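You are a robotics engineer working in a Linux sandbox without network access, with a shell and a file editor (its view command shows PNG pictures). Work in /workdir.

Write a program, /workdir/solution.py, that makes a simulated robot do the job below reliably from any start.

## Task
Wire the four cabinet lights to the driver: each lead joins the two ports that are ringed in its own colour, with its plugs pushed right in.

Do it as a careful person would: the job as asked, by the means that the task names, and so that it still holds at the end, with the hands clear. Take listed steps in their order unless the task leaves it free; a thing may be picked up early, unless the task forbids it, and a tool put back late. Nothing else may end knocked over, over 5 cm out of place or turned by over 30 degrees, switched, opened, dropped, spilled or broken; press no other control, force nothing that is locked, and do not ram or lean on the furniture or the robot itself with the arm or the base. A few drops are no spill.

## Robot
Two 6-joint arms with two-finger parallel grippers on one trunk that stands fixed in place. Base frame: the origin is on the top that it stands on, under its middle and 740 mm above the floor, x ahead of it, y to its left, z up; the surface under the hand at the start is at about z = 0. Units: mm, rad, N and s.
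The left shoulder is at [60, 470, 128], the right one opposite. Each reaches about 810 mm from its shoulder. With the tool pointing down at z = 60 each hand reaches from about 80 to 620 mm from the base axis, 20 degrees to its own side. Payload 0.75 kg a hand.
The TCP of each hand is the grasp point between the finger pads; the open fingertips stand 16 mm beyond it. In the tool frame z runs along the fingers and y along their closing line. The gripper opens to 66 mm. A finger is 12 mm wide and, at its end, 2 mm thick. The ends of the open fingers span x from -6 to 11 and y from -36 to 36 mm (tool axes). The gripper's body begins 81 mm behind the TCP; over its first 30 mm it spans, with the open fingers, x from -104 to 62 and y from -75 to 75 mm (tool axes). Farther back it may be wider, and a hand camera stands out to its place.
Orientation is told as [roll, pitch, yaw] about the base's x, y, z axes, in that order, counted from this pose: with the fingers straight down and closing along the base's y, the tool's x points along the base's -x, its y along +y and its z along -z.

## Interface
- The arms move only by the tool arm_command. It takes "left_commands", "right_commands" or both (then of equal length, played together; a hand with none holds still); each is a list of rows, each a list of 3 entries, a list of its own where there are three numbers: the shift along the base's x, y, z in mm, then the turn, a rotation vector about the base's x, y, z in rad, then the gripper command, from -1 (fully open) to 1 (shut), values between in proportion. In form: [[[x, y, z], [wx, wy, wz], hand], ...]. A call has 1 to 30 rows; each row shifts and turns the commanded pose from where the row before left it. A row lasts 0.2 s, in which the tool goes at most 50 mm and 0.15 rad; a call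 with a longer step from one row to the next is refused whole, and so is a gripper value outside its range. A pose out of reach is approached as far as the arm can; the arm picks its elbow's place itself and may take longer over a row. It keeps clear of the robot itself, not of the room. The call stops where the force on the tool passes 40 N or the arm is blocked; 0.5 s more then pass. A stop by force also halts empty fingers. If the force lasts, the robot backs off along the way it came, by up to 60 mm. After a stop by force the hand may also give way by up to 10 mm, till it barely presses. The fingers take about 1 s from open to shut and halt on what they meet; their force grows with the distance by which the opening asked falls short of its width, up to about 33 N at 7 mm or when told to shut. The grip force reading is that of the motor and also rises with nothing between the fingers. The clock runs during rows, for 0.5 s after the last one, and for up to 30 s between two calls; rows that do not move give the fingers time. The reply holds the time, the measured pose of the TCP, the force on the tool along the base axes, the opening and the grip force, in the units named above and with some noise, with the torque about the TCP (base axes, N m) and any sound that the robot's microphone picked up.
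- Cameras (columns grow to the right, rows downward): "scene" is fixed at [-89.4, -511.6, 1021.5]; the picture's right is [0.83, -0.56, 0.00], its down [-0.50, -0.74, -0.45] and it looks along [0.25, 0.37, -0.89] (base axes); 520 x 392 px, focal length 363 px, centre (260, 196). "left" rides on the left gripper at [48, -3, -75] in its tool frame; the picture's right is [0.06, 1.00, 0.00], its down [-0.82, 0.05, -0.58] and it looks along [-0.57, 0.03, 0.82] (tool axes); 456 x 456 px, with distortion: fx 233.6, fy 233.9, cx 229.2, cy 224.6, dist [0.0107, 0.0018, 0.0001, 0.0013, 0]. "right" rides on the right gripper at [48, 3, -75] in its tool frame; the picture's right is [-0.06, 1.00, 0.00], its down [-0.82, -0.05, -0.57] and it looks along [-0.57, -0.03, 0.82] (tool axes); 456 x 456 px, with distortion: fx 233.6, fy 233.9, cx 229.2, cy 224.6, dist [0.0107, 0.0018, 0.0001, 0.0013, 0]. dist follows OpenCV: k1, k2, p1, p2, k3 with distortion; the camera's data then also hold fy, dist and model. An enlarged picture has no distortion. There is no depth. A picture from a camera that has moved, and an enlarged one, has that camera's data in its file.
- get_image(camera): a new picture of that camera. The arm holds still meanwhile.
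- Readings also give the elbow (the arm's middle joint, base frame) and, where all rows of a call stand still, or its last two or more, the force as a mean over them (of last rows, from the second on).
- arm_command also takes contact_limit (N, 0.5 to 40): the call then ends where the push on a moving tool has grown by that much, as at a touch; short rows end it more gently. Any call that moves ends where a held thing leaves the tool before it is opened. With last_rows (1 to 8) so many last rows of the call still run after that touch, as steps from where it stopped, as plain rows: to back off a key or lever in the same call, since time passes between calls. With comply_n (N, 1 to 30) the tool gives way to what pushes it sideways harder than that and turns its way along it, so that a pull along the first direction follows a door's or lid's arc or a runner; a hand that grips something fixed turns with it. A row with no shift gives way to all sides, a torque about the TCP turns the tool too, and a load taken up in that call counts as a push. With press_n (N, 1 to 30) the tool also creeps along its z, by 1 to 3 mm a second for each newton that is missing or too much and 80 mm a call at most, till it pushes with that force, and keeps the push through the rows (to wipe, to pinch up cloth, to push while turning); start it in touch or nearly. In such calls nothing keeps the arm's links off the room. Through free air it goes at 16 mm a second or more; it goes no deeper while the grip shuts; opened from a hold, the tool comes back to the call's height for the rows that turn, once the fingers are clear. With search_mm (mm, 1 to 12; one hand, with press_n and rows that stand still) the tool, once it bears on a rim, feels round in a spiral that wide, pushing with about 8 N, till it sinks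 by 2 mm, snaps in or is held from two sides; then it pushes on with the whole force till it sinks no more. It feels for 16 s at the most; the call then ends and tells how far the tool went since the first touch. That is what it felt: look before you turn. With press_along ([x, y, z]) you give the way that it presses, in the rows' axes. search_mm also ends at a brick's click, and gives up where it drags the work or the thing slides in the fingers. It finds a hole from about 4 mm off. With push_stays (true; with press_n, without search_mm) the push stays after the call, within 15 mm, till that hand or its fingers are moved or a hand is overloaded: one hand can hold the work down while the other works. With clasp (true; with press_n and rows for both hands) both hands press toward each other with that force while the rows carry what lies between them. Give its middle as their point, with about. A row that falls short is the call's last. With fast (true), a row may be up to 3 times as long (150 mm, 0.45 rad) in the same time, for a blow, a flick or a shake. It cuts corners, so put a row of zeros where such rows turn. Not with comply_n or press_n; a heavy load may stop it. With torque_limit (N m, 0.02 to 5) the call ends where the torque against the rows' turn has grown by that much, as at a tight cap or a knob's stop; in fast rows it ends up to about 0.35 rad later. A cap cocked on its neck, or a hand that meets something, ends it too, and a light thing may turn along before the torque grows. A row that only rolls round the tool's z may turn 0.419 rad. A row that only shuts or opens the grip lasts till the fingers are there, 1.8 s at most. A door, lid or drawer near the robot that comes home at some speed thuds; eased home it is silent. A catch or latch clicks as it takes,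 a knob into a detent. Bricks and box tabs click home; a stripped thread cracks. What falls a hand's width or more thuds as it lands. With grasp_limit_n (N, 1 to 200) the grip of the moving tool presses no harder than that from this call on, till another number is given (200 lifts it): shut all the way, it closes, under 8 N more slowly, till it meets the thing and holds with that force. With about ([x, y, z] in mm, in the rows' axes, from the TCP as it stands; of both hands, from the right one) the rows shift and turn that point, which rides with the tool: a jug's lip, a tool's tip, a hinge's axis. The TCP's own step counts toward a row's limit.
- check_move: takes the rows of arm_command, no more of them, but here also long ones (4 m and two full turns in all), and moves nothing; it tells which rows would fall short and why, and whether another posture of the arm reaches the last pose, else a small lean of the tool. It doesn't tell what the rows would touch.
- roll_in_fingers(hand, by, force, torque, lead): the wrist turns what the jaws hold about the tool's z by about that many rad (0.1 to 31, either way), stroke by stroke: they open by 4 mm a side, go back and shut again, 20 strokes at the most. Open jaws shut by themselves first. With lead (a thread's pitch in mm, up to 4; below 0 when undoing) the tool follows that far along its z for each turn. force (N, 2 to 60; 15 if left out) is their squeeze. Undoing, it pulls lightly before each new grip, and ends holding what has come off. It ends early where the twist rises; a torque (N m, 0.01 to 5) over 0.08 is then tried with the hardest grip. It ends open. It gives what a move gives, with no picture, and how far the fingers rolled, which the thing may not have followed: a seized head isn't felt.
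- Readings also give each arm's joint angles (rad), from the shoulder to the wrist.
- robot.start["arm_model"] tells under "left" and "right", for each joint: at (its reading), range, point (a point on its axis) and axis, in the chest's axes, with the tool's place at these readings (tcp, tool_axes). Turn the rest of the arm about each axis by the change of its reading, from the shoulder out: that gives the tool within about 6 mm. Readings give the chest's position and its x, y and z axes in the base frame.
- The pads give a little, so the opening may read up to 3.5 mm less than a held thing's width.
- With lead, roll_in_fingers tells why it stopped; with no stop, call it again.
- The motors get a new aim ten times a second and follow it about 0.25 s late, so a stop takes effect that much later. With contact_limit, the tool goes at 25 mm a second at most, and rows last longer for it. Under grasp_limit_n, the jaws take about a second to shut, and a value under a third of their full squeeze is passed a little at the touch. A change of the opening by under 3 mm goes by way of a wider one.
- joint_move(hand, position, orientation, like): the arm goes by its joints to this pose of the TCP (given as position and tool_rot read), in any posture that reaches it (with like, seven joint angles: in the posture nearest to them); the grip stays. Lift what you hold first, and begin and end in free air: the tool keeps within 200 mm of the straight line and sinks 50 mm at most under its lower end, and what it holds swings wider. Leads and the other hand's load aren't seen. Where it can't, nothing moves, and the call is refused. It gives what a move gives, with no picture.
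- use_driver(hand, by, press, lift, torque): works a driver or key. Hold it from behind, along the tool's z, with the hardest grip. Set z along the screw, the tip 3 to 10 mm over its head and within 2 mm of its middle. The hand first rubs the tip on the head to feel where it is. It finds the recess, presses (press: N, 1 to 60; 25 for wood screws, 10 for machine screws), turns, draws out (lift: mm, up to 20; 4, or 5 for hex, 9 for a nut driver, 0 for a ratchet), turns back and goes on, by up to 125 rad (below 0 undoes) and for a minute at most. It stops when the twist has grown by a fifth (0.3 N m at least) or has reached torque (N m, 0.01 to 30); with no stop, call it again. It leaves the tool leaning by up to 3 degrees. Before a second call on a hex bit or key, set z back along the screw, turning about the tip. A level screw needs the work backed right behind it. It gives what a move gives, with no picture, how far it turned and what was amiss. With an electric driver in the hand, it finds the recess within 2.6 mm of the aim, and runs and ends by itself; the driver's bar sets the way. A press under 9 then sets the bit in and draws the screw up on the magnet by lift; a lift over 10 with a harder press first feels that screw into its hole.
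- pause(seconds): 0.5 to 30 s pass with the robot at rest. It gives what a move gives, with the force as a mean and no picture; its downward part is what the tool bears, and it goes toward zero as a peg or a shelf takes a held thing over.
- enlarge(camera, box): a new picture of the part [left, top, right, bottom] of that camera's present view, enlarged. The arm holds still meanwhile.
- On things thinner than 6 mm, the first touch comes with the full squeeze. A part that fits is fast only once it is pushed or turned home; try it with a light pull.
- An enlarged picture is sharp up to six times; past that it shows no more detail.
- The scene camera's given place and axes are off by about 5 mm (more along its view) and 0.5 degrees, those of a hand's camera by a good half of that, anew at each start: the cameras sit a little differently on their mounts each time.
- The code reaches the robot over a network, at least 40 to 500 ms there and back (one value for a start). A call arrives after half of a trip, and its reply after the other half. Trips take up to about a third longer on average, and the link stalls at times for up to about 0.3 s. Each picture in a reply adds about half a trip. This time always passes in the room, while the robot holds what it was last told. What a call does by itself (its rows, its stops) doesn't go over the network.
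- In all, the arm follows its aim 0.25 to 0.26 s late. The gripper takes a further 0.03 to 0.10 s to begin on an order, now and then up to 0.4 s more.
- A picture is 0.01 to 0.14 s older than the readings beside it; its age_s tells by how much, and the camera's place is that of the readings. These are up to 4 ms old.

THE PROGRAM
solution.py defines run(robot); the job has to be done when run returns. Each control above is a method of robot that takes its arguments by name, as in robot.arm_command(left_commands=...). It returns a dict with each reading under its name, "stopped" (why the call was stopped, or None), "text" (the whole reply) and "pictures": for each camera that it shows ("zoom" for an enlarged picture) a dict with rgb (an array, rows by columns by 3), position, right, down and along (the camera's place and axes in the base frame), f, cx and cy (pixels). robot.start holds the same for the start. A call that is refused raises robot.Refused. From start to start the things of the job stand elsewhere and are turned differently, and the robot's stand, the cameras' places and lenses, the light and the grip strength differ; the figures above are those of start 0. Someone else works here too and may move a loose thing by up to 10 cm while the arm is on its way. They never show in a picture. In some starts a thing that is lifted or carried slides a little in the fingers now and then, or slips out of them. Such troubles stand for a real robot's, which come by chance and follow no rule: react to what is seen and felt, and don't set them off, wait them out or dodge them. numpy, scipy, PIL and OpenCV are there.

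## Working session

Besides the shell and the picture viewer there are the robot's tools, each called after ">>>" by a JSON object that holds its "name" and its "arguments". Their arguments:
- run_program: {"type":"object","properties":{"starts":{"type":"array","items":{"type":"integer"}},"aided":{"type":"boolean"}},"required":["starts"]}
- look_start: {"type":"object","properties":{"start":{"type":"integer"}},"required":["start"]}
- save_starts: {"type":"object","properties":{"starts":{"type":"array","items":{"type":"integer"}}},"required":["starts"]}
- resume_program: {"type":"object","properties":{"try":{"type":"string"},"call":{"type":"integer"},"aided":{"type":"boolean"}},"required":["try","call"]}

Start 0 reads:
clock: 0.0
left_position: [344.5, 237.8, 264.1]
left_tool_rot: [0.012, 0.016, -0.002]
left_force: [0.9, -0.2, 0.4]
left_ft_torque: [0.0, -0.02, -0.02]
left_finger_gap: 66.1
left_grasp_force: 0.1
left_joint angles: [0.684, 0.047, 0.0, 1.393, 0.0, 1.721, 0.682]
left_elbow: [117.0, 423.1, 425.1]
right_position: [346.5, -59.2, 214.3]
right_tool_rot: [-0.019, 0.014, 0.009]
right_force: [-1.3, -0.6, -0.2]
right_ft_torque: [-0.01, 0.01, 0.03]
right_finger_gap: 66.1
right_grasp_force: 0.1
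right_joint angles: [0.962, 0.574, 0.0, 0.773, 0.002, 1.819, 0.951]
right_elbow: [182.0, -295.0, 348.0]
chest position: [-0.1, -0.1, 128.0]
chest axes: [[1.0, 0.0004, 0.0], [-0.0004, 1.0, 0.0], [0.0, 0.0, 1.0]]
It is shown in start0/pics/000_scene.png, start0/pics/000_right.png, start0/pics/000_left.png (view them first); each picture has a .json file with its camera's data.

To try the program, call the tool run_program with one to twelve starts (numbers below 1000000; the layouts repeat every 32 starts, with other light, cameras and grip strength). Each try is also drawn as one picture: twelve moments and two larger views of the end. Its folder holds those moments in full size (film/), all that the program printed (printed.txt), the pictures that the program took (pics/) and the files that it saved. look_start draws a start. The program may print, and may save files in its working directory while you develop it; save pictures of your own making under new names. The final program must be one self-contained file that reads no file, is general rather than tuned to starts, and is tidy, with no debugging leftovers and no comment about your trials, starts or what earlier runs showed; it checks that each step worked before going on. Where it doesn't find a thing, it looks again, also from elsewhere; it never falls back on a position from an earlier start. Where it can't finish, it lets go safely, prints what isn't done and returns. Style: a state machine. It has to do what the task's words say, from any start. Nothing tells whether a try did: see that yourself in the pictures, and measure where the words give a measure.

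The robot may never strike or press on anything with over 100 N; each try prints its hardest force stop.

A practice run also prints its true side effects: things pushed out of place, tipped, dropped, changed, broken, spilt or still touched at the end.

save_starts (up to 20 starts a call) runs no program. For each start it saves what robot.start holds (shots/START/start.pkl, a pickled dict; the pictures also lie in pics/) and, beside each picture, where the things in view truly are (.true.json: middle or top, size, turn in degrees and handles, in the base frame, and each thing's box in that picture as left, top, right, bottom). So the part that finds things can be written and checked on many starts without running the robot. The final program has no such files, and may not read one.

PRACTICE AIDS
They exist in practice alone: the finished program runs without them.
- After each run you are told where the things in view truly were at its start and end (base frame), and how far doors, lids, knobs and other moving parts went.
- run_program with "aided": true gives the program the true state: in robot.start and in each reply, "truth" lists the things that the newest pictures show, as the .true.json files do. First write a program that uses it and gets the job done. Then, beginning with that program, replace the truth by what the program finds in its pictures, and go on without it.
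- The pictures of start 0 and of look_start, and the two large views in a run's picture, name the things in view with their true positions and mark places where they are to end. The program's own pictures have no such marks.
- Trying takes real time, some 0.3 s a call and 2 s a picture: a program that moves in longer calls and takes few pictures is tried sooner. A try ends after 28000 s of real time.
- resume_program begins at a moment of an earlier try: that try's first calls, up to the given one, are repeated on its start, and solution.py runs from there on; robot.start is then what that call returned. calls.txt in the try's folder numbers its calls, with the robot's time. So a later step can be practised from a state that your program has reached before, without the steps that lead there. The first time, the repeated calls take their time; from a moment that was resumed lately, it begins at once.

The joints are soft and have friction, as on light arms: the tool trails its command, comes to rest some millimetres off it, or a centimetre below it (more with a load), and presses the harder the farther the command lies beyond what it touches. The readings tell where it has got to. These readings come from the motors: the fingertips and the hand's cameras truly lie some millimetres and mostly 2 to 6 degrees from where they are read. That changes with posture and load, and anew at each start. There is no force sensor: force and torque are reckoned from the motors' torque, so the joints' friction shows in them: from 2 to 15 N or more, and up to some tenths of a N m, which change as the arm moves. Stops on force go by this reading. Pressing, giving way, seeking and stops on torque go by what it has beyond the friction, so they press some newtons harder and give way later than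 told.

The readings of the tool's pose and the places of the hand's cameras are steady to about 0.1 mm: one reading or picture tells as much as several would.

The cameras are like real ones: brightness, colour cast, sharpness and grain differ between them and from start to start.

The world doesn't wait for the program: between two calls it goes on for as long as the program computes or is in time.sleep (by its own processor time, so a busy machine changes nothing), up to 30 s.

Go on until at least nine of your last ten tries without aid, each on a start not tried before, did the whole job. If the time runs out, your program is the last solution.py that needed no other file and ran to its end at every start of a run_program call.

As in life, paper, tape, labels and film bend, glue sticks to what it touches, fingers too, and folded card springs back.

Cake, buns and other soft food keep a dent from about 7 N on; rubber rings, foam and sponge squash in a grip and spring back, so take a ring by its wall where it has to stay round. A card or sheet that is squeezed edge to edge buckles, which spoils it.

```bash
cd /workdir; ls -laR . | head -50; for f in start0/pics/*.json; do echo $f; cat $f; echo; done; nproc; free -g; python3 -c "import cv2, numpy, scipy; print(cv2.__version__, numpy.__version__, scipy.__version__)"; pip list 2>/dev/null
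```

```text
.:
total 16
drwxr-xr-x  4 agent agent 4096 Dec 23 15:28 .
drwxr-xr-x 22 root  root  4096 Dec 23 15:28 ..
drwxr-xr-x  2 agent agent 4096 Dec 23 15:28 pics
drwxr-xr-x  3 agent agent 4096 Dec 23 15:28 start0

./pics:
total 8
drwxr-xr-x 2 agent agent 4096 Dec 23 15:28 .
drwxr-xr-x 4 agent agent 4096 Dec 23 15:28 ..

./start0:
total 12
drwxr-xr-x 3 agent agent 4096 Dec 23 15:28 .
drwxr-xr-x 4 agent agent 4096 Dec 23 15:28 ..
drwxr-xr-x 2 agent agent 4096 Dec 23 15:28 pics

./start0/pics:
total 812
drwxr-xr-x 2 agent agent   4096 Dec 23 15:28 .
drwxr-xr-x 3 agent agent   4096 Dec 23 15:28 ..
-rw-r--r-- 1 agent agent    270 Jan  1  1970 000_left.json
-rw-r--r-- 1 agent agent 227900 Jan  1  1970 000_left.png
-rw-r--r-- 1 agent agent    274 Jan  1  1970 000_right.json
-rw-r--r-- 1 agent agent 278559 Jan  1  1970 000_right.png
-rw-r--r-- 1 agent agent    197 Jan  1  1970 000_scene.json
-rw-r--r-- 1 agent agent 295592 Jan  1  1970 000_scene.png
start0/pics/000_left.json
{"position": [298.0, 233.3, 339.8], "right": [-0.0579, 0.9982, 0.0137], "down": [0.8258, 0.0401, 0.5626], "along": [0.561, 0.0439, -0.8267], "f": 233.6, "cx": 229.2, "cy": 224.6, "fy": 233.9, "dist": [0.0107, 0.0018, 0.0001, 0.0013, 0], "model": "radial", "age_s": 0.05}
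start0/pics/000_right.json
{"position": [301.2, -54.7, 290.2], "right": [0.0502, 0.9986, -0.0194], "down": [0.8258, -0.0305, 0.5632], "along": [0.5618, -0.0443, -0.8261], "f": 233.6, "cx": 229.2, "cy": 224.6, "fy": 233.9, "dist": [0.0107, 0.0018, 0.0001, 0.0013, 0], "model": "radial", "age_s": 0.055}
start0/pics/000_scene.json
{"position": [-89.4, -511.6, 1021.5], "right": [0.8279, -0.5609, 0.0], "down": [-0.5002, -0.7383, -0.4525], "along": [0.2538, 0.3746, -0.8918], "f": 363.2, "cx": 260.0, "cy": 196.0, "age_s": 0.045}
2
               total        used        free      shared  buff/cache   available
Mem:               3           0           3           0           0           3
Swap:              0           0           0
4.12.0 2.3.5 1.16.1
```

View /workdir/start0/pics/000_scene.png

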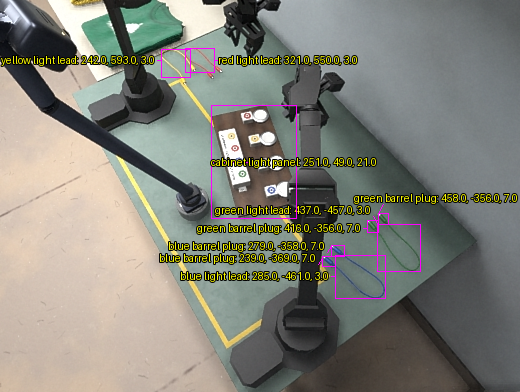

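View /workdir/start0/pics/000_right.png

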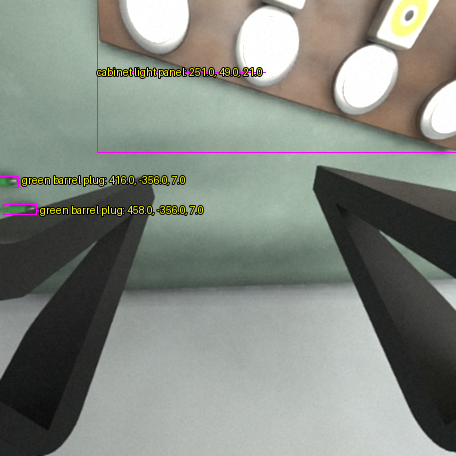

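View /workdir/start0/pics/000_left.png

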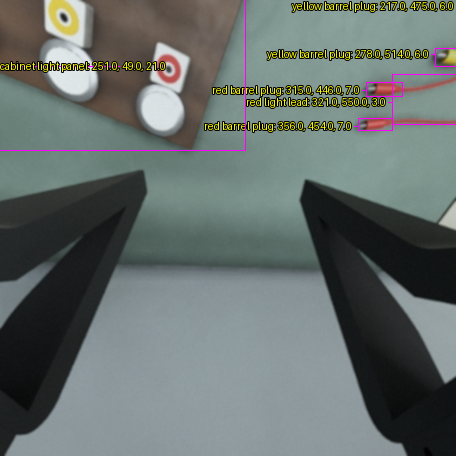

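>>> {"name": "save_starts", "arguments": {"starts": [0,1,2,3,4,5,6,7,8,9,10,11,12,13,14,15]}}

```text
shots/0: start.pkl, pics/000_scene.true.json, pics/000_right.true.json, pics/000_left.true.json
shots/1: start.pkl, pics/000_scene.true.json, pics/000_right.true.json, pics/000_left.true.json
shots/2: start.pkl, pics/000_scene.true.json, pics/000_right.true.json, pics/000_left.true.json
shots/3: start.pkl, pics/000_scene.true.json, pics/000_right.true.json, pics/000_left.true.json
shots/4: start.pkl, pics/000_scene.true.json, pics/000_right.true.json, pics/000_left.true.json
shots/5: start.pkl, pics/000_scene.true.json, pics/000_right.true.json, pics/000_left.true.json
shots/6: start.pkl, pics/000_scene.true.json, pics/000_right.true.json, pics/000_left.true.json
shots/7: start.pkl, pics/000_scene.true.json, pics/000_right.true.json, pics/000_left.true.json
shots/8: start.pkl, pics/000_scene.true.json, pics/000_right.true.json, pics/000_left.true.json
shots/9: start.pkl, pics/000_scene.true.json, pics/000_right.true.json, pics/000_left.true.json
shots/10: start.pkl, pics/000_scene.true.json, pics/000_right.true.json, pics/000_left.true.json
shots/11: start.pkl, pics/000_scene.true.json, pics/000_right.true.json, pics/000_left.true.json
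shots/12: start.pkl, pics/000_scene.true.json, pics/000_right.true.json, pics/000_left.true.json
shots/13: start.pkl, pics/000_scene.true.json, pics/000_right.true.json, pics/000_left.true.json
shots/14: start.pkl, pics/000_scene.true.json, pics/000_right.true.json, pics/000_left.true.json
shots/15: start.pkl, pics/000_scene.true.json, pics/000_right.true.json, pics/000_left.true.json
```

>>> {"name": "look_start", "arguments": {"start": 1}}

```text
clock: 0.0
left_position: [348.3, 231.2, 216.5]
left_tool_rot: [0.013, 0.016, -0.002]
left_force: [-0.1, -0.1, -0.4]
left_ft_torque: [0.02, 0.03, -0.01]
left_finger_gap: 66.0
left_grasp_force: 0.1
left_joint angles: [0.691, 0.065, 0.0, 1.531, 0.0, 1.567, 0.689]
left_elbow: [119.9, 420.2, 423.9]
right_position: [338.8, -92.4, 215.1]
right_tool_rot: [-0.018, 0.014, 0.01]
right_force: [0.8, -0.1, 0.3]
right_ft_torque: [0.0, 0.05, -0.01]
right_finger_gap: 66.0
right_grasp_force: 0.0
right_joint angles: [0.934, 0.417, 0.0, 1.031, 0.002, 1.716, 0.923]
right_elbow: [165.2, -327.8, 378.1]
chest position: [-0.1, -0.0, 128.1]
chest axes: [[1.0, 0.0004, 0.0], [-0.0004, 1.0, 0.0], [0.0, 0.0, 1.0]]
pictures: runs/002_start1/pics/000_scene.png, runs/002_start1/pics/000_right.png, runs/002_start1/pics/000_left.png
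```

```bash
cd /workdir; ls -R shots/0; cat shots/0/pics/000_scene.true.json; echo; cat shots/0/pics/000_left.true.json; python3 -c "
import pickle
d=pickle.load(open('shots/0/start.pkl','rb'))
for k,v in d.items():
    if k=='pictures':
        for c,p in v.items(): print(c,{a:(b.shape if a=='rgb' else b) for a,b in p.items()})
    else: print(k,':',v)
"
```

```text
shots/0:
pics
start.pkl

shots/0/pics:
000_left.json
000_left.png
000_left.true.json
000_right.json
000_right.png
000_right.true.json
000_scene.json
000_scene.png
000_scene.true.json
{"time_s": 0.0, "things": [{"name": "red light lead", "centre": [321.0, 550.0, 3.0], "corners": [[295.0, 609.0, 2.0], [314.0, 467.0, 6.0], [352.0, 474.0, 6.0], [333.0, 611.0, 2.0]], "top_z": 7.0, "box": [185, 48, 214, 72]}, {"name": "red barrel plug", "centre": [315.0, 446.0, 7.0], "size": [13.0, 13.0, 44.0], "yaw": -53.0, "tilt": 90, "foot_top_z": [0.0, 13.0]}, {"name": "red barrel plug", "centre": [356.0, 454.0, 7.0], "size": [13.0, 13.0, 44.0], "yaw": -165.0, "tilt": 90, "foot_top_z": [0.0, 13.0]}, {"name": "yellow light lead", "centre": [242.0, 593.0, 3.0], "corners": [[215.0, 655.0, 2.0], [221.0, 496.0, 6.0], [279.0, 534.0, 6.0], [256.0, 653.0, 2.0]], "top_z": 7.0, "box": [161, 49, 190, 77]}, {"name": "yellow barrel plug", "centre": [217.0, 475.0, 6.0], "size": [13.0, 13.0, 44.0], "yaw": -10.0, "tilt": 90, "foot_top_z": [-1.0, 14.0]}, {"name": "yellow barrel plug", "centre": [278.0, 514.0, 6.0], "size": [13.0, 13.0, 44.0], "yaw": 179.0, "tilt": 90, "foot_top_z": [-1.0, 13.0]}, {"name": "green light lead", "centre": [437.0, -457.0, 3.0], "corners": [[416.0, -377.0, 6.0], [418.0, -519.0, 2.0], [456.0, -517.0, 2.0], [458.0, -377.0, 6.0]], "top_z": 7.0, "box": [377, 224, 420, 271]}, {"name": "green barrel plug", "centre": [416.0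, -356.0, 7.0], "size": [13.0, 13.0, 44.0], "yaw": -170.0, "tilt": 90, "foot_top_z": [0.0, 13.0], "box": [367, 220, 378, 232]}, {"name": "green barrel plug", "centre": [458.0, -356.0, 7.0], "size": [13.0, 13.0, 44.0], "yaw": -27.0, "tilt": 90, "foot_top_z": [0.0, 13.0], "box": [378, 213, 388, 224]}, {"name": "blue light lead", "centre": [285.0, -461.0, 3.0], "corners": [[244.0, -389.0, 6.0], [283.0, -523.0, 2.0], [320.0, -516.0, 2.0], [285.0, -378.0, 6.0]], "top_z": 7.0, "box": [335, 255, 385, 298]}, {"name": "blue barrel plug", "centre": [239.0, -369.0, 7.0], "size": [13.0, 13.0, 44.0], "yaw": -29.0, "tilt": 90, "foot_top_z": [0.0, 13.0], "box": [322, 256, 335, 266]}, {"name": "blue barrel plug", "centre": [279.0, -358.0, 7.0], "size": [13.0, 13.0, 44.0], "yaw": 3.0, "tilt": 90, "foot_top_z": [0.0, 13.0], "box": [331, 245, 344, 256]}, {"name": "cabinet light panel", "centre": [251.0, 49.0, 21.0], "size": [400.0, 200.0, 42.0], "yaw": -108.0, "tilt": 0, "foot_top_z": [0.0, 42.0], "box": [211, 105, 296, 218]}]}
{"time_s": 0.0, "things": [{"name": "red light lead", "centre": [321.0, 550.0, 3.0], "corners": [[295.0, 609.0, 2.0], [314.0, 467.0, 6.0], [352.0, 474.0, 6.0], [333.0, 611.0, 2.0]], "top_z": 7.0, "box": [392, 74, 465, 124]}, {"name": "red barrel plug", "centre": [315.0, 446.0, 7.0], "size": [13.0, 13.0, 44.0], "yaw": -53.0, "tilt": 90, "foot_top_z": [0.0, 13.0], "box": [366, 82, 402, 96]}, {"name": "red barrel plug", "centre": [356.0, 454.0, 7.0], "size": [13.0, 13.0, 44.0], "yaw": -165.0, "tilt": 90, "foot_top_z": [0.0, 13.0], "box": [358, 118, 392, 130]}, {"name": "yellow light lead", "centre": [242.0, 593.0, 3.0], "corners": [[215.0, 655.0, 2.0], [221.0, 496.0, 6.0], [279.0, 534.0, 6.0], [256.0, 653.0, 2.0]], "top_z": 7.0}, {"name": "yellow barrel plug", "centre":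 [217.0, 475.0, 6.0], "size": [13.0, 13.0, 44.0], "yaw": -10.0, "tilt": 90, "foot_top_z": [-1.0, 14.0], "box": [453, -13, 467, -8]}, {"name": "yellow barrel plug", "centre": [278.0, 514.0, 6.0], "size": [13.0, 13.0, 44.0], "yaw": 179.0, "tilt": 90, "foot_top_z": [-1.0, 13.0], "box": [435, 48, 466, 66]}, {"name": "green light lead", "centre": [437.0, -457.0, 3.0], "corners": [[416.0, -377.0, 6.0], [418.0, -519.0, 2.0], [456.0, -517.0, 2.0], [458.0, -377.0, 6.0]], "top_z": 7.0}, {"name": "green barrel plug", "centre": [416.0, -356.0, 7.0], "size": [13.0, 13.0, 44.0], "yaw": -170.0, "tilt": 90, "foot_top_z": [0.0, 13.0]}, {"name": "green barrel plug", "centre": [458.0, -356.0, 7.0], "size": [13.0, 13.0, 44.0], "yaw": -27.0, "tilt": 90, "foot_top_z": [0.0, 13.0]}, {"name": "blue light lead", "centre": [285.0, -461.0, 3.0], "corners": [[244.0, -389.0, 6.0], [283.0, -523.0, 2.0], [320.0, -516.0, 2.0], [285.0, -378.0, 6.0]], "top_z": 7.0}, {"name": "blue barrel plug", "centre": [239.0, -369.0, 7.0], "size": [13.0, 13.0, 44.0], "yaw": -29.0, "tilt": 90, "foot_top_z": [0.0, 13.0]}, {"name": "blue barrel plug", "centre": [279.0, -358.0, 7.0], "size": [13.0, 13.0, 44.0], "yaw": 3.0, "tilt": 90, "foot_top_z": [0.0, 13.0]}, {"name": "cabinet light panel", "centre": [251.0, 49.0, 21.0], "size": [400.0, 200.0, 42.0], "yaw": -108.0, "tilt": 0, "foot_top_z": [0.0, 42.0], "box": [-7, -12, 245, 150]}]}stopped : None
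text : clock: 0.0
left_position: [344.5, 237.8, 264.1]
left_tool_rot: [0.012, 0.016, -0.002]
left_force: [0.9, -0.2, 0.4]
left_ft_torque: [0.0, -0.02, -0.02]
left_finger_gap: 66.1
left_grasp_force: 0.1
left_joint angles: [0.684, 0.047, 0.0, 1.393, 0.0, 1.721, 0.682]
left_elbow: [117.0, 423.1, 425.1]
right_position: [346.5, -59.2, 214.3]
right_tool_rot: [-0.019, 0.014, 0.009]
right_force: [-1.3, -0.6, -0.2]
right_ft_torque: [-0.01, 0.01, 0.03]
right_finger_gap: 66.1
right_grasp_force: 0.1
right_joint angles: [0.962, 0.574, 0.0, 0.773, 0.002, 1.819, 0.951]
right_elbow: [182.0, -295.0, 348.0]
chest position: [-0.1, -0.1, 128.0]
chest axes: [[1.0, 0.0004, 0.0], [-0.0004, 1.0, 0.0], [0.0, 0.0, 1.0]]
clock : 0.0
left_position : [344.5, 237.8, 264.1]
left_tool_rot : [0.012, 0.016, -0.002]
left_force : [0.9, -0.2, 0.4]
left_ft_torque : [0.0, -0.02, -0.02]
left_finger_gap : 66.1
left_grasp_force : 0.1
left_joint angles : [0.684, 0.047, 0.0, 1.393, 0.0, 1.721, 0.682]
left_elbow : [117.0, 423.1, 425.1]
right_position : [346.5, -59.2, 214.3]
right_tool_rot : [-0.019, 0.014, 0.009]
right_force : [-1.3, -0.6, -0.2]
right_ft_torque : [-0.01, 0.01, 0.03]
right_finger_gap : 66.1
right_grasp_force : 0.1
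right_joint angles : [0.962, 0.574, 0.0, 0.773, 0.002, 1.819, 0.951]
right_elbow : [182.0, -295.0, 348.0]
chest position : [-0.1, -0.1, 128.0]
chest axes : [[1.0, 0.0004, 0.0], [-0.0004, 1.0, 0.0], [0.0, 0.0, 1.0]]
scene {'position': array([ -89.4, -511.6, 1021.5]), 'right': array([ 0.8279, -0.5609,  0.    ]), 'down': array([-0.5002, -0.7383, -0.4525]), 'along': array([ 0.2538,  0.3746, -0.8918]), 'f': 363.2, 'cx': 260.0, 'cy': 196.0, 'age_s': 0.045, 'rgb': (392, 520, 3)}
right {'position': array([301.2, -54.7, 290.2]), 'right': array([ 0.0502,  0.9986, -0.0194]), 'down': array([ 0.8258, -0.0305,  0.5632]), 'along': array([ 0.5618, -0.0443, -0.8261]), 'f': 233.6, 'cx': 229.2, 'cy': 224.6, 'fy': 233.9, 'dist': array([0.0107, 0.0018, 0.0001, 0.0013, 0.    ]), 'model': 'radial', 'age_s': 0.055, 'rgb': (456, 456, 3)}
left {'position': array([298. , 233.3, 339.8]), 'right': array([-0.0579,  0.9982,  0.0137]), 'down': array([0.8258, 0.0401, 0.5626]), 'along': array([ 0.561 ,  0.0439, -0.8267]), 'f': 233.6, 'cx': 229.2, 'cy': 224.6, 'fy': 233.9, 'dist': array([0.0107, 0.0018, 0.0001, 0.0013, 0.    ]), 'model': 'radial', 'age_s': 0.05, 'rgb': (456, 456, 3)}
arm_model : {'left': {'at': [0.68469, 0.04782, 0.0, 1.3926, 0.0007, 1.72107, 0.6819], 'range': [[-3.05433, 3.05433], [-1.81514, 1.22173], [0.0, 0.0], [0.03491, 3.10669], [-3.05433, 3.05433], [-1.8326, 2.19911], [-3.05433, 3.05433]], 'point': [[60.0, 470.0, -48.0], [60.0, 470.0, 0.0], [60.0, 470.0, 0.0], [117.2, 423.3, 296.8], [270.8, 297.9, 322.8], [347.6, 235.2, 335.8], [346.0, 236.5, 231.1]], 'axis': [[0.0, 0.0, -1.0], [0.6324, 0.7746, 0.0], [0.0, 0.0, 0.0], [0.6324, 0.7746, 0.0], [-0.7681, 0.6271, -0.1299], [0.6325, 0.7746, -0.0006], [0.016, -0.0122, 0.9998]], 'slides': [False, False, False, False, False, False, False], 'tcp':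 [344.5, 237.6, 136.1], 'tool_axes': [[-0.9999, 0.0019, 0.0152], [0.0021, 0.9999, 0.0122], [-0.0152, 0.0122, -0.9998]]}, 'right': {'at': [0.96133, 0.57456, 0.0, 0.77336, 0.00157, 1.81811, 0.95155], 'range': [[-3.05433, 3.05433], [-1.81514, 1.22173], [0.0, 0.0], [0.03491, 3.10669], [-3.05433, 3.05433], [-1.8326, 2.19911], [-3.05433, 3.05433]], 'point': [[60.0, -470.0, -48.0], [60.0, -470.0, 0.0], [60.0, -470.0, 0.0], [182.0, -295.3, 219.5], [293.6, -135.4, 263.7], [349.4, -55.5, 285.8], [347.8, -57.5, 181.1]], 'axis': [[0.0, 0.0, 1.0], [-0.8199, 0.5725, 0.0], [0.0, 0.0, 0.0], [-0.8199, 0.5725, 0.0], [0.5583, 0.7996, 0.2211], [-0.8201, 0.5722, 0.0016], [-0.0152, -0.0191, -0.9997]], 'slides': [False, False, False, False, False, False, False], 'tcp': [346.5, -59.3, 86.2], 'tool_axes': [[-0.9999, -0.0091, 0.0146], [-0.0094, 0.9998, -0.019], [-0.0144, -0.0191, -0.9997]]}}
```

>>> {"name": "save_starts", "arguments": {"starts": [16,17,18,19,20,21,22,23,24,25,26,27,28,29,30,31]}}

```text
shots/16: start.pkl, pics/000_scene.true.json, pics/000_right.true.json, pics/000_left.true.json
shots/17: start.pkl, pics/000_scene.true.json, pics/000_right.true.json, pics/000_left.true.json
shots/18: start.pkl, pics/000_scene.true.json, pics/000_right.true.json, pics/000_left.true.json
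shots/19: start.pkl, pics/000_scene.true.json, pics/000_right.true.json, pics/000_left.true.json
shots/20: start.pkl, pics/000_scene.true.json, pics/000_right.true.json, pics/000_left.true.json
shots/21: start.pkl, pics/000_scene.true.json, pics/000_right.true.json, pics/000_left.true.json
shots/22: start.pkl, pics/000_scene.true.json, pics/000_right.true.json, pics/000_left.true.json
shots/23: start.pkl, pics/000_scene.true.json, pics/000_right.true.json, pics/000_left.true.json
shots/24: start.pkl, pics/000_scene.true.json, pics/000_right.true.json, pics/000_left.true.json
shots/25: start.pkl, pics/000_scene.true.json, pics/000_right.true.json, pics/000_left.true.json
shots/26: start.pkl, pics/000_scene.true.json, pics/000_right.true.json, pics/000_left.true.json
shots/27: start.pkl, pics/000_scene.true.json, pics/000_right.true.json, pics/000_left.true.json
shots/28: start.pkl, pics/000_scene.true.json, pics/000_right.true.json, pics/000_left.true.json
shots/29: start.pkl, pics/000_scene.true.json, pics/000_right.true.json, pics/000_left.true.json
shots/30: start.pkl, pics/000_scene.true.json, pics/000_right.true.json, pics/000_left.true.json
shots/31: start.pkl, pics/000_scene.true.json, pics/000_right.true.json, pics/000_left.true.json
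```

```bash
cd /workdir; mkdir -p dev view; cat > dev/mont.py <<'EOF'
import pickle, numpy as np, cv2, sys
def mont(ims, cols, path, scale=1):
    h=max(i.shape[0] for i in ims); w=max(i.shape[1] for i in ims)
    rows=(len(ims)+cols-1)//cols
    M=np.zeros((rows*h,cols*w,3),np.uint8)
    for k,i in enumerate(ims):
        M[k//cols*h:k//cols*h+i.shape[0],k%cols*w:k%cols*w+i.shape[1]]=i
    if scale!=1: M=cv2.resize(M,None,fx=scale,fy=scale,interpolation=cv2.INTER_AREA if scale<1 else cv2.INTER_CUBIC)
    cv2.imwrite(path,M[...,::-1])
if __name__=='__main__':
    for g in range(3):
        ims=[]
        for s in range(g*12,min(32,g*12+12)):
            d=pickle.load(open(f'shots/{s}/start.pkl','rb'))
            im=d['pictures']['scene']['rgb'].copy()
            cv2.putText(im,str(s),(5,385),0,0.8,(255,0,0),2)
            ims.append(im)
        mont(ims,4,f'view/scenes{g}.png')
EOF
python3 dev/mont.py
python3 - <<'EOF'
import json,pickle
for s in range(32):
    t=json.load(open(f'/workdir/shots/{s}/pics/000_scene.true.json'))['things']
    d=pickle.load(open(f'/workdir/shots/{s}/start.pkl','rb'))
    print(s,'cam',d['pictures']['scene']['position'],d['pictures']['scene']['f'],'L',d['left_position'],'R',d['right_position'], d['chest position'])
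    for x in t:
        if 'panel' in x['name']: print('   ',x['name'],x['centre'],x['size'],x['yaw'])
    print('    ',[(x['name'].split()[0],[int(c) for c in x['centre'][:2]]) for x in t if 'plug' in x['name']], set(tuple(x['size']) for x in t if 'plug' in x['name']))
    print('    other',[x['name'] for x in t if 'plug' not in x['name'] and 'lead' not in x['name'] and 'panel' not in x['name']])
EOF
```

```text
0 cam [ -89.4 -511.6 1021.5] 363.2 L [344.5, 237.8, 264.1] R [346.5, -59.2, 214.3] [-0.1, -0.1, 128.0]
    cabinet light panel [251.0, 49.0, 21.0] [400.0, 200.0, 42.0] -108.0
     [('red', [315, 446]), ('red', [356, 454]), ('yellow', [217, 475]), ('yellow', [278, 514]), ('green', [416, -356]), ('green', [458, -356]), ('blue', [239, -369]), ('blue', [279, -358])] {(13.0, 13.0, 44.0)}
    other []
1 cam [ 21.5 627.4 999.6] 308.8 L [348.3, 231.2, 216.5] R [338.8, -92.4, 215.1] [-0.1, -0.0, 128.1]
    cabinet light panel [256.0, 0.0, 21.0] [400.0, 200.0, 42.0] -81.0
     [('red', [448, 325]), ('red', [490, 321]), ('yellow', [241, 443]), ('yellow', [283, 440]), ('green', [363, -363])] {(13.0, 13.0, 44.0)}
    other []
2 cam [-166.4 -714.6 1286.5] 459.4 L [325.5, 136.9, 216.0] R [322.3, -141.3, 216.0] [-0.1, 0.0, 127.9]
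    cabinet light panel [340.0, -5.0, 21.0] [400.0, 200.0, 42.0] -78.0
     [('red', [490, 296]), ('red', [523, 323]), ('yellow', [328, 453]), ('green', [447, -441]), ('green', [489, -441]), ('blue', [334, -460]), ('blue', [375, -453])] {(13.0, 13.0, 44.0)}
    other []
3 cam [-235.1  759.   757.8] 426.2 L [346.7, 233.0, 216.9] R [335.5, -106.9, 215.5] [-0.0, 0.1, 128.1]
    cabinet light panel [280.0, 15.0, 21.0] [400.0, 200.0, 42.0] -94.0
     [('red', [383, 454]), ('red', [423, 442]), ('yellow', [232, 446]), ('yellow', [272, 433]), ('green', [323, -354]), ('green', [356, -379]), ('blue', [282, -353])] {(13.0, 13.0, 44.0)}
    other []
4 cam [-685.5 1285.1 1090.3] 538.5 L [287.7, 207.4, 306.4] R [337.2, -99.1, 215.3] [-0.1, -0.1, 128.1]
    cabinet light panel [283.0, -5.0, 21.0] [400.0, 200.0, 42.0] -103.0
     [('red', [301, 469]), ('red', [343, 470]), ('yellow', [218, 471]), ('yellow', [259, 467]), ('green', [333, -373]), ('green', [370, -392])] {(13.0, 13.0, 44.0)}
    other []
5 cam [-332.5  524.5  900.9] 375.1 L [352.8, 223.6, 216.5] R [331.1, -119.1, 239.3] [0.1, 0.2, 127.9]
    cabinet light panel [262.0, 16.0, 21.0] [400.0, 200.0, 42.0] -94.0
     [('red', [336, 446]), ('red', [372, 466]), ('yellow', [247, 468]), ('yellow', [279, 457]), ('green', [328, -386]), ('green', [370, -383]), ('blue', [247, -413]), ('blue', [289, -410])] {(13.0, 13.0, 44.0)}
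    other []
6 cam [-383.5 -813.  1145.6] 538.5 L [366.4, 200.1, 216.2] R [347.1, -56.5, 236.8] [-0.1, 0.1, 128.0]
    cabinet light panel [308.0, 63.0, 21.0] [400.0, 200.0, 42.0] -109.0
     [('red', [405, 488]), ('yellow', [258, 442]), ('yellow', [298, 432]), ('green', [326, -346]), ('green', [361, -372]), ('blue', [224, -375]), ('blue', [264, -367])] {(13.0, 13.0, 44.0)}
    other []
7 cam [-496.3  855.7  955. ] 538.5 L [326.6, 133.3, 216.1] R [373.6, -184.5, 216.3] [0.1, -0.2, 128.0]
    cabinet light panel [334.0, 26.0, 21.0] [400.0, 200.0, 42.0] -92.0
     [('red', [439, 433]), ('red', [475, 413]), ('yellow', [317, 394]), ('yellow', [359, 393]), ('green', [423, -411]), ('green', [465, -410]), ('blue', [291, -439]), ('blue', [333, -439])] {(13.0, 13.0, 44.0)}
    other []
8 cam [-286.6  600.1  923.9] 397.7 L [282.8, 213.6, 320.1] R [341.0, -83.8, 214.8] [-0.1, -0.1, 128.1]
    cabinet light panel [276.0, 31.0, 21.0] [400.0, 200.0, 42.0] -92.0
     [('red', [367, 488]), ('red', [408, 480]), ('yellow', [221, 506]), ('yellow', [255, 481]), ('green', [376, -348])] {(13.0, 13.0, 44.0)}
    other []
9 cam [-162.7  763.8 1306.7] 468.0 L [301.3, 185.3, 242.5] R [340.7, -86.5, 215.0] [0.0, -0.1, 128.1]
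    cabinet light panel [266.0, 76.0, 21.0] [400.0, 200.0, 42.0] -105.0
     [('red', [377, 466]), ('red', [418, 455]), ('yellow', [223, 472]), ('yellow', [264, 463]), ('green', [396, -400])] {(13.0, 13.0, 44.0)}
    other []
10 cam [-550.3  920.7 1538.5] 538.5 L [272.4, 95.6, 275.1] R [323.8, -139.4, 243.9] [0.0, -0.1, 128.1]
    cabinet light panel [276.0, -57.0, 21.0] [400.0, 200.0, 42.0] -77.0
     [('red', [311, 394]), ('red', [353, 391]), ('yellow', [236, 469]), ('yellow', [276, 455]), ('green', [308, -434]), ('green', [349, -429])] {(13.0, 13.0, 44.0)}
    other []
11 cam [ 442.6 -768.4  865.4] 325.4 L [373.1, 187.3, 216.0] R [329.6, -122.0, 215.9] [0.2, -0.0, 127.9]
    cabinet light panel [407.0, -33.0, 21.0] [400.0, 200.0, 42.0] -71.0
     [('red', [460, 421]), ('yellow', [346, 416]), ('yellow', [386, 399]), ('green', [540, -403]), ('green', [577, -383]), ('blue', [330, -431]), ('blue', [371, -421])] {(13.0, 13.0, 44.0)}
    other []
12 cam [-442.   728.5 1204.2] 538.5 L [346.6, 233.2, 247.6] R [328.2, -128.1, 248.4] [0.0, -0.0, 127.9]
    cabinet light panel [258.0, -9.0, 21.0] [400.0, 200.0, 42.0] -90.0
     [('red', [336, 489]), ('red', [375, 505]), ('yellow', [223, 436]), ('yellow', [265, 441]), ('green', [337, -348]), ('green', [377, -356]), ('blue', [234, -361]), ('blue', [276, -374])] {(13.0, 13.0, 44.0)}
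    other []
13 cam [-206.6 -569.5  933.8] 357.7 L [273.7, 225.5, 306.8] R [337.9, -95.5, 215.2] [0.1, -0.0, 128.0]
    cabinet light panel [261.0, 96.0, 21.0] [400.0, 200.0, 42.0] -77.0
     [('red', [312, 478]), ('red', [352, 466]), ('yellow', [234, 470]), ('yellow', [276, 468]), ('green', [352, -413]), ('green', [392, -401]), ('blue', [228, -399]), ('blue', [270, -404])] {(13.0, 13.0, 44.0)}
    other []
14 cam [-135.1  570.5  982.4] 335.7 L [319.4, 152.1, 267.0] R [342.0, -82.3, 215.0] [0.1, -0.0, 128.3]
    cabinet light panel [259.0, -12.0, 21.0] [400.0, 200.0, 42.0] -73.0
     [('red', [339, 462]), ('red', [381, 462]), ('yellow', [242, 450]), ('yellow', [284, 448]), ('green', [443, -341]), ('green', [478, -364])] {(13.0, 13.0, 44.0)}
    other []
15 cam [-408.8 -924.8  975.8] 538.5 L [331.1, 122.0, 215.7] R [267.3, -105.4, 216.0] [0.0, -0.1, 128.1]
    cabinet light panel [300.0, -30.0, 21.0] [400.0, 200.0, 42.0] -93.0
     [('red', [392, 389]), ('red', [434, 389]), ('yellow', [299, 422]), ('yellow', [341, 420]), ('green', [437, -455]), ('green', [470, -429]), ('blue', [273, -405]), ('blue', [312, -421])] {(13.0, 13.0, 44.0)}
    other []
16 cam [ 628.9 -916.8  716.9] 391.6 L [334.1, 113.9, 215.8] R [289.7, -204.5, 293.3] [-0.1, -0.2, 128.1]
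    cabinet light panel [394.0, -84.0, 21.0] [400.0, 200.0, 42.0] -97.0
     [('red', [556, 358]), ('yellow', [417, 345]), ('yellow', [457, 344]), ('green', [431, -453]), ('green', [473, -448]), ('blue', [275, -515]), ('blue', [317, -512])] {(13.0, 13.0, 44.0)}
    other []
17 cam [-672.6 1097.1 1357.7] 538.5 L [306.7, 176.1, 239.4] R [348.6, -48.7, 214.2] [-0.0, 0.0, 128.0]
    cabinet light panel [276.0, 92.0, 21.0] [400.0, 200.0, 42.0] -80.0
     [('red', [328, 501]), ('red', [370, 501]), ('yellow', [222, 450]), ('yellow', [264, 453])] {(13.0, 13.0, 44.0)}
    other []
18 cam [ 568.3 -820.3  799.2] 333.3 L [362.4, 207.1, 216.2] R [325.4, -134.7, 216.4] [-0.2, 0.0, 128.1]
    cabinet light panel [356.0, 45.0, 21.0] [400.0, 200.0, 42.0] -84.0
     [('red', [411, 459]), ('red', [453, 454]), ('yellow', [326, 443]), ('yellow', [367, 448]), ('green', [446, -460]), ('green', [487, -452]), ('blue', [361, -402]), ('blue', [402, -409])] {(13.0, 13.0, 44.0)}
    other []
19 cam [-733.6  858.  1472.7] 538.5 L [359.4, 213.3, 216.5] R [275.2, -83.1, 260.1] [0.1, 0.0, 128.0]
    cabinet light panel [298.0, 35.0, 21.0] [400.0, 200.0, 42.0] -77.0
     [('red', [393, 495]), ('red', [429, 474]), ('yellow', [282, 441]), ('yellow', [324, 437]), ('green', [319, -414]), ('green', [359, -400]), ('blue', [240, -370]), ('blue', [281, -364])] {(13.0, 13.0, 44.0)}
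    other []
20 cam [-102.9 -537.  1029.8] 374.7 L [292.2, 201.4, 285.7] R [340.3, -87.7, 214.6] [0.0, -0.1, 128.1]
    cabinet light panel [267.0, 61.0, 21.0] [400.0, 200.0, 42.0] -89.0
     [('red', [338, 504]), ('red', [378, 491]), ('yellow', [280, 466]), ('green', [319, -343]), ('green', [361, -349]), ('blue', [225, -370]), ('blue', [267, -373])] {(13.0, 13.0, 44.0)}
    other []
21 cam [-172.5 -701.4  792.1] 446.9 L [368.6, 195.7, 216.0] R [337.9, -95.0, 215.1] [-0.0, -0.1, 128.2]
    cabinet light panel [257.0, 14.0, 21.0] [400.0, 200.0, 42.0] -92.0
     [('red', [378, 467]), ('red', [419, 478]), ('green', [314, -403]), ('green', [355, -411]), ('blue', [219, -377]), ('blue', [259, -389])] {(13.0, 13.0, 44.0)}
    other []
22 cam [-418.9 -865.6 1043.2] 538.5 L [328.5, 130.6, 266.7] R [332.6, -113.4, 215.3] [-0.1, 0.0, 127.9]
    cabinet light panel [305.0, -21.0, 21.0] [400.0, 200.0, 42.0] -91.0
     [('red', [438, 418]), ('yellow', [337, 403]), ('yellow', [377, 391]), ('green', [381, -470]), ('green', [418, -451]), ('blue', [288, -433]), ('blue', [322, -457])] {(13.0, 13.0, 44.0)}
    other []
23 cam [-495.2  589.4 1254.3] 512.0 L [305.7, 178.6, 265.4] R [343.7, -74.9, 246.8] [0.0, 0.1, 128.3]
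    cabinet light panel [244.0, 57.0, 21.0] [400.0, 200.0, 42.0] -103.0
     [('red', [334, 498]), ('red', [372, 516]), ('yellow', [246, 474]), ('yellow', [289, 461]), ('green', [415, -370]), ('green', [457, -367]), ('blue', [287, -366]), ('blue', [329, -360])] {(13.0, 13.0, 44.0)}
    other []
24 cam [-464.1  577.3 1266.1] 509.8 L [366.7, 199.8, 216.2] R [280.9, -61.0, 269.4] [0.0, 0.1, 128.1]
    cabinet light panel [271.0, 75.0, 21.0] [400.0, 200.0, 42.0] -87.0
     [('red', [386, 465]), ('red', [422, 487]), ('yellow', [235, 479]), ('yellow', [277, 482]), ('green', [321, -420]), ('green', [357, -398]), ('blue', [239, -392]), ('blue', [281, -391])] {(13.0, 13.0, 44.0)}
    other []
25 cam [-606.1  926.   873.7] 538.5 L [341.2, 241.7, 216.6] R [332.6, -113.4, 215.2] [-0.0, 0.2, 127.9]
    cabinet light panel [265.0, -11.0, 21.0] [400.0, 200.0, 42.0] -95.0
     [('red', [442, 377]), ('red', [482, 388]), ('yellow', [213, 519]), ('yellow', [251, 501]), ('blue', [291, -344]), ('blue', [333, -346])] {(13.0, 13.0, 44.0)}
    other []
26 cam [-37.6 620.6 951.6] 322.4 L [336.7, 106.1, 215.4] R [314.5, -159.0, 216.1] [0.1, -0.0, 127.9]
    cabinet light panel [307.0, -58.0, 21.0] [400.0, 200.0, 42.0] -81.0
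     [('red', [470, 420]), ('red', [508, 438]), ('yellow', [267, 400]), ('yellow', [309, 394]), ('green', [368, -405]), ('green', [403, -428])] {(13.0, 13.0, 44.0)}
    other []
27 cam [-177.7 -566.5  909.2] 408.0 L [343.2, 238.6, 217.0] R [346.7, -54.7, 214.3] [-0.2, -0.0, 128.0]
    cabinet light panel [267.0, 43.0, 21.0] [400.0, 200.0, 42.0] -104.0
     [('red', [445, 333]), ('red', [484, 318]), ('yellow', [286, 448]), ('yellow', [325, 432]), ('green', [358, -392]), ('green', [400, -392]), ('blue', [256, -365]), ('blue', [297, -357])] {(13.0, 13.0, 44.0)}
    other []
28 cam [-237.9  544.8  908.4] 393.2 L [373.6, 186.1, 216.1] R [330.0, -121.4, 216.1] [0.2, -0.1, 127.9]
    cabinet light panel [297.0, 21.0, 21.0] [400.0, 200.0, 42.0] -104.0
     [('red', [372, 454]), ('red', [410, 437]), ('yellow', [282, 425]), ('yellow', [320, 408]), ('green', [442, -407]), ('green', [482, -392]), ('blue', [265, -438]), ('blue', [305, -452])] {(13.0, 13.0, 44.0)}
    other []
29 cam [-260.2  682.8  876.4] 411.1 L [351.5, 226.1, 216.7] R [345.7, -59.2, 214.1] [0.0, 0.1, 127.8]
    cabinet light panel [302.0, 56.0, 21.0] [400.0, 200.0, 42.0] -76.0
     [('red', [315, 461]), ('red', [357, 466]), ('yellow', [239, 508]), ('yellow', [281, 512]), ('green', [360, -353]), ('green', [395, -377]), ('blue', [299, -362])] {(13.0, 13.0, 44.0)}
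    other []
30 cam [-345.2  730.1  704.7] 395.7 L [342.9, 239.8, 254.5] R [348.9, -44.4, 214.2] [0.2, 0.1, 128.0]
    cabinet light panel [245.0, 102.0, 21.0] [400.0, 200.0, 42.0] -102.0
     [('red', [396, 475]), ('red', [435, 459]), ('yellow', [291, 478]), ('yellow', [333, 485]), ('green', [442, -297])] {(13.0, 13.0, 44.0)}
    other []
31 cam [-222.8  654.6  866.4] 425.7 L [326.3, 135.9, 243.7] R [324.3, -137.9, 216.0] [-0.1, -0.1, 127.9]
    cabinet light panel [335.0, -52.0, 21.0] [400.0, 200.0, 42.0] -74.0
     [('red', [392, 448]), ('red', [433, 455]), ('yellow', [303, 426]), ('yellow', [344, 429]), ('green', [387, -464]), ('blue', [274, -405]), ('blue', [316, -409])] {(13.0, 13.0, 44.0)}
    other []
```

View /workdir/view/scenes0.png

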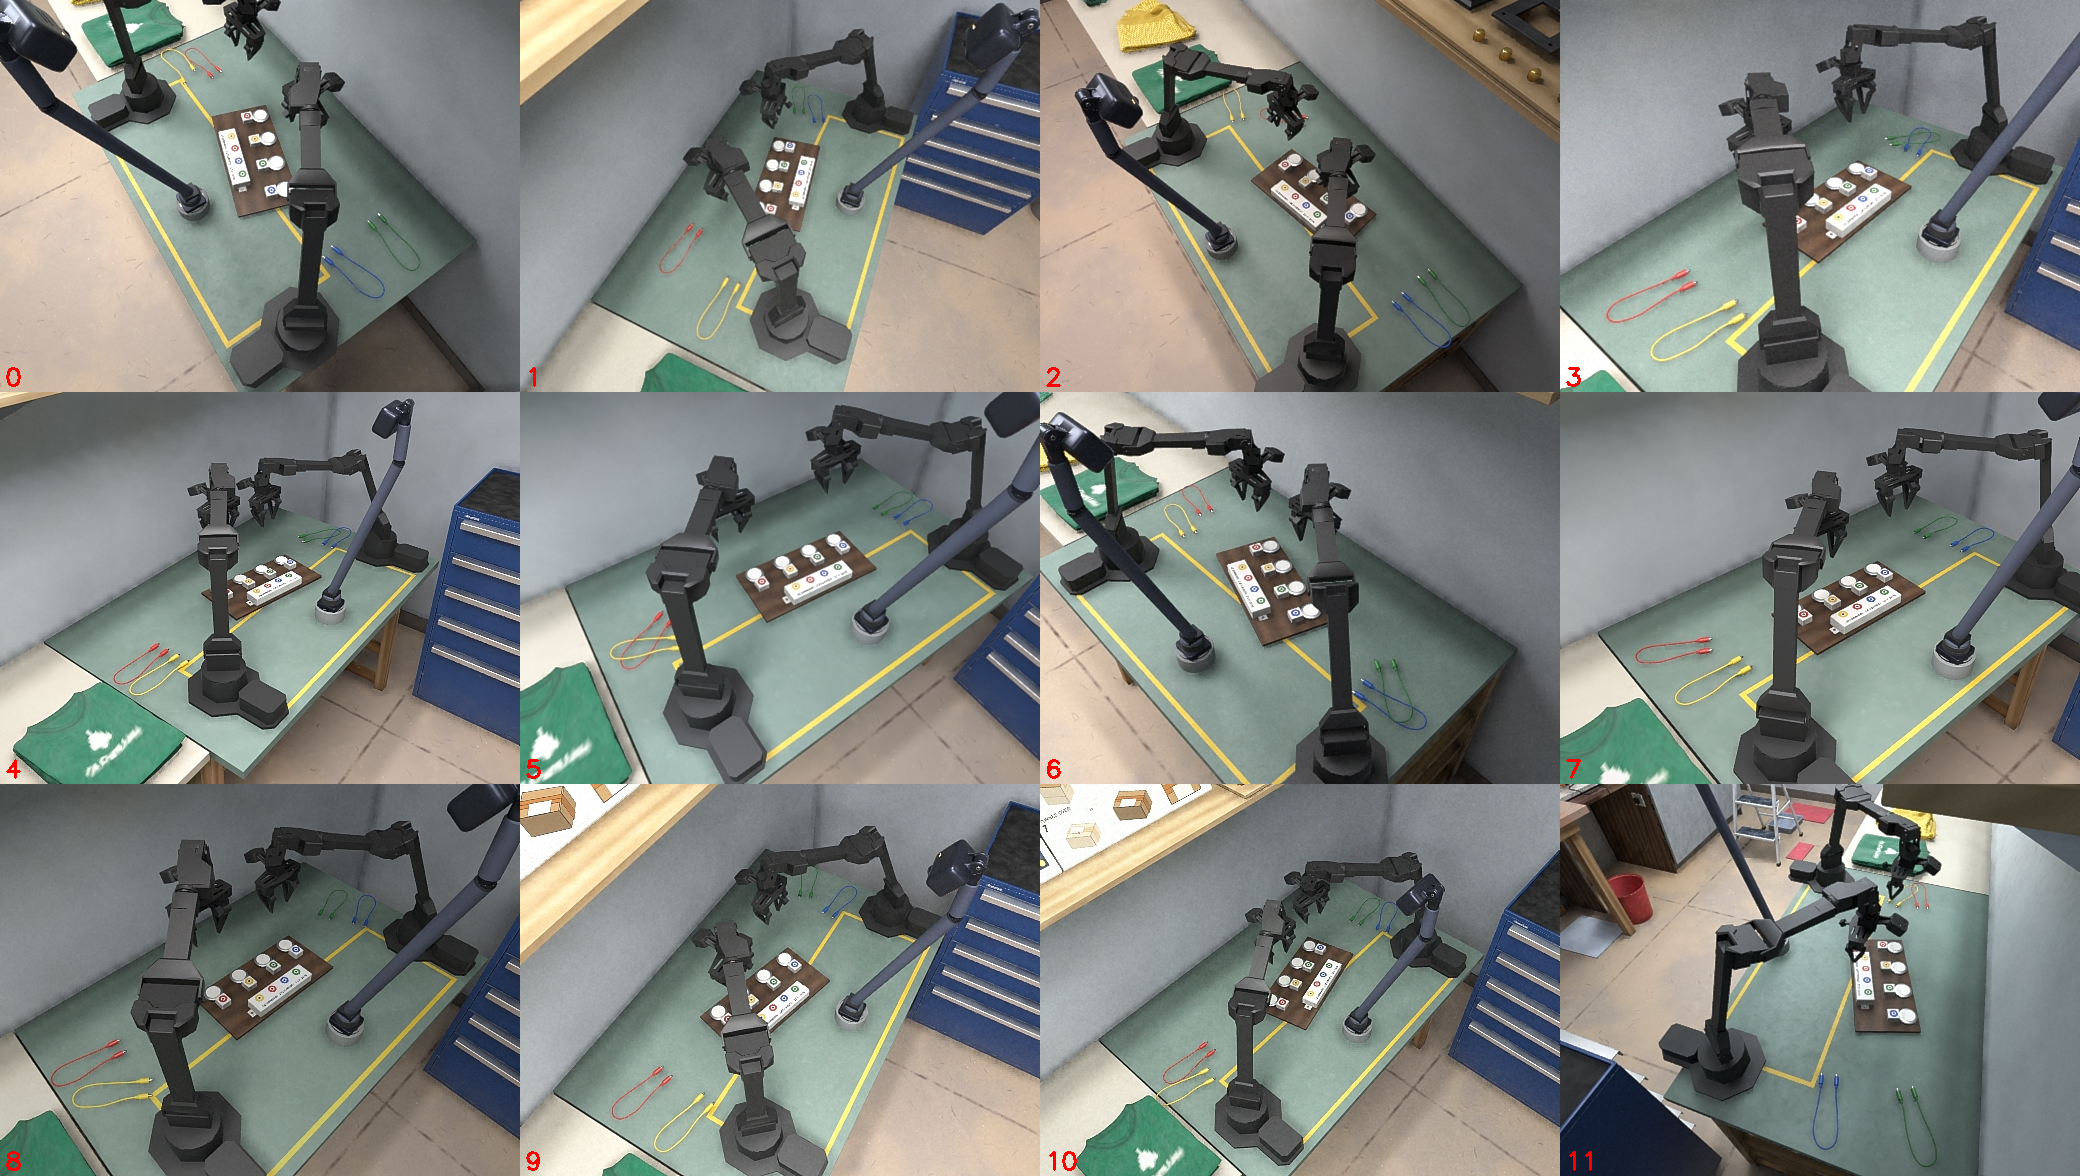

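```bash
cd /workdir; cat > solution.py <<'EOF'
import numpy as np, pickle, time
from scipy.spatial.transform import Rotation as Rot
R0=np.diag([-1.,1,-1])
def rot(rpy): return Rot.from_euler('xyz',rpy).as_matrix()@R0
class B:
    def __init__(s,robot):
        s.r=robot; s.last=robot.start; s.log=[]
        s.cmd={h:(np.array(s.last[h+'_position']),rot(s.last[h+'_tool_rot'])) for h in('left','right')}
        s.g={'left':-1,'right':-1}
    def keep(s,tag,r):
        s.last=r; s.log.append((tag,r)); print('==',tag,list(r.get('pictures',{}).keys())); print(r['text']); return r
    def go(s,h,p,R,g=None,step=30,**kw):
        if g is not None: s.g[h]=g
        p0,Ra=s.cmd[h]; d=np.array(p,float)-p0; w=Rot.from_matrix(R@Ra.T).as_rotvec()
        n=int(max(1,np.ceil(np.linalg.norm(d)/step),np.ceil(np.linalg.norm(w)/0.12)))
        rows=[[list(d/n),list(w/n),s.g[h]]]*n
        r=s.r.arm_command(**{h+'_commands':rows},**kw); s.cmd[h]=(np.array(p,float),R)
        return s.keep('go %s %s'%(h,p),r)
def run(robot):
    b=B(robot)
    t=time.time()
    b.go('left',[250,470,200],rot([0,0,0]))
    b.keep('img',robot.get_image(camera='left'))
    b.go('left',[300,450,80],rot([0,-0.5,0]))
    b.keep('img',robot.get_image(camera='left'))
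    b.keep('zoom',robot.enlarge(camera='left',box=[150,120,300,270]))
    b.go('right',[260,20,200],rot([0,0.5,0]))
    b.keep('img',robot.get_image(camera='right'))
    b.keep('zoom',robot.enlarge(camera='right',box=[150,120,300,270]))
    b.go('right',[260,20,110],rot([0,0.5,0]))
    b.keep('img',robot.get_image(camera='right'))
    b.keep('zoom',robot.enlarge(camera='right',box=[150,120,300,270]))
    b.keep('img',robot.get_image(camera='scene'))
    b.keep('zoom',robot.enlarge(camera='scene',box=[200,90,350,230]))
    b.keep('zoom',robot.enlarge(camera='scene',box=[310,200,430,310]))
    print(time.time()-t)
    pickle.dump(b.log,open('log.pkl','wb'))
EOF
```

```text
(no output)
```

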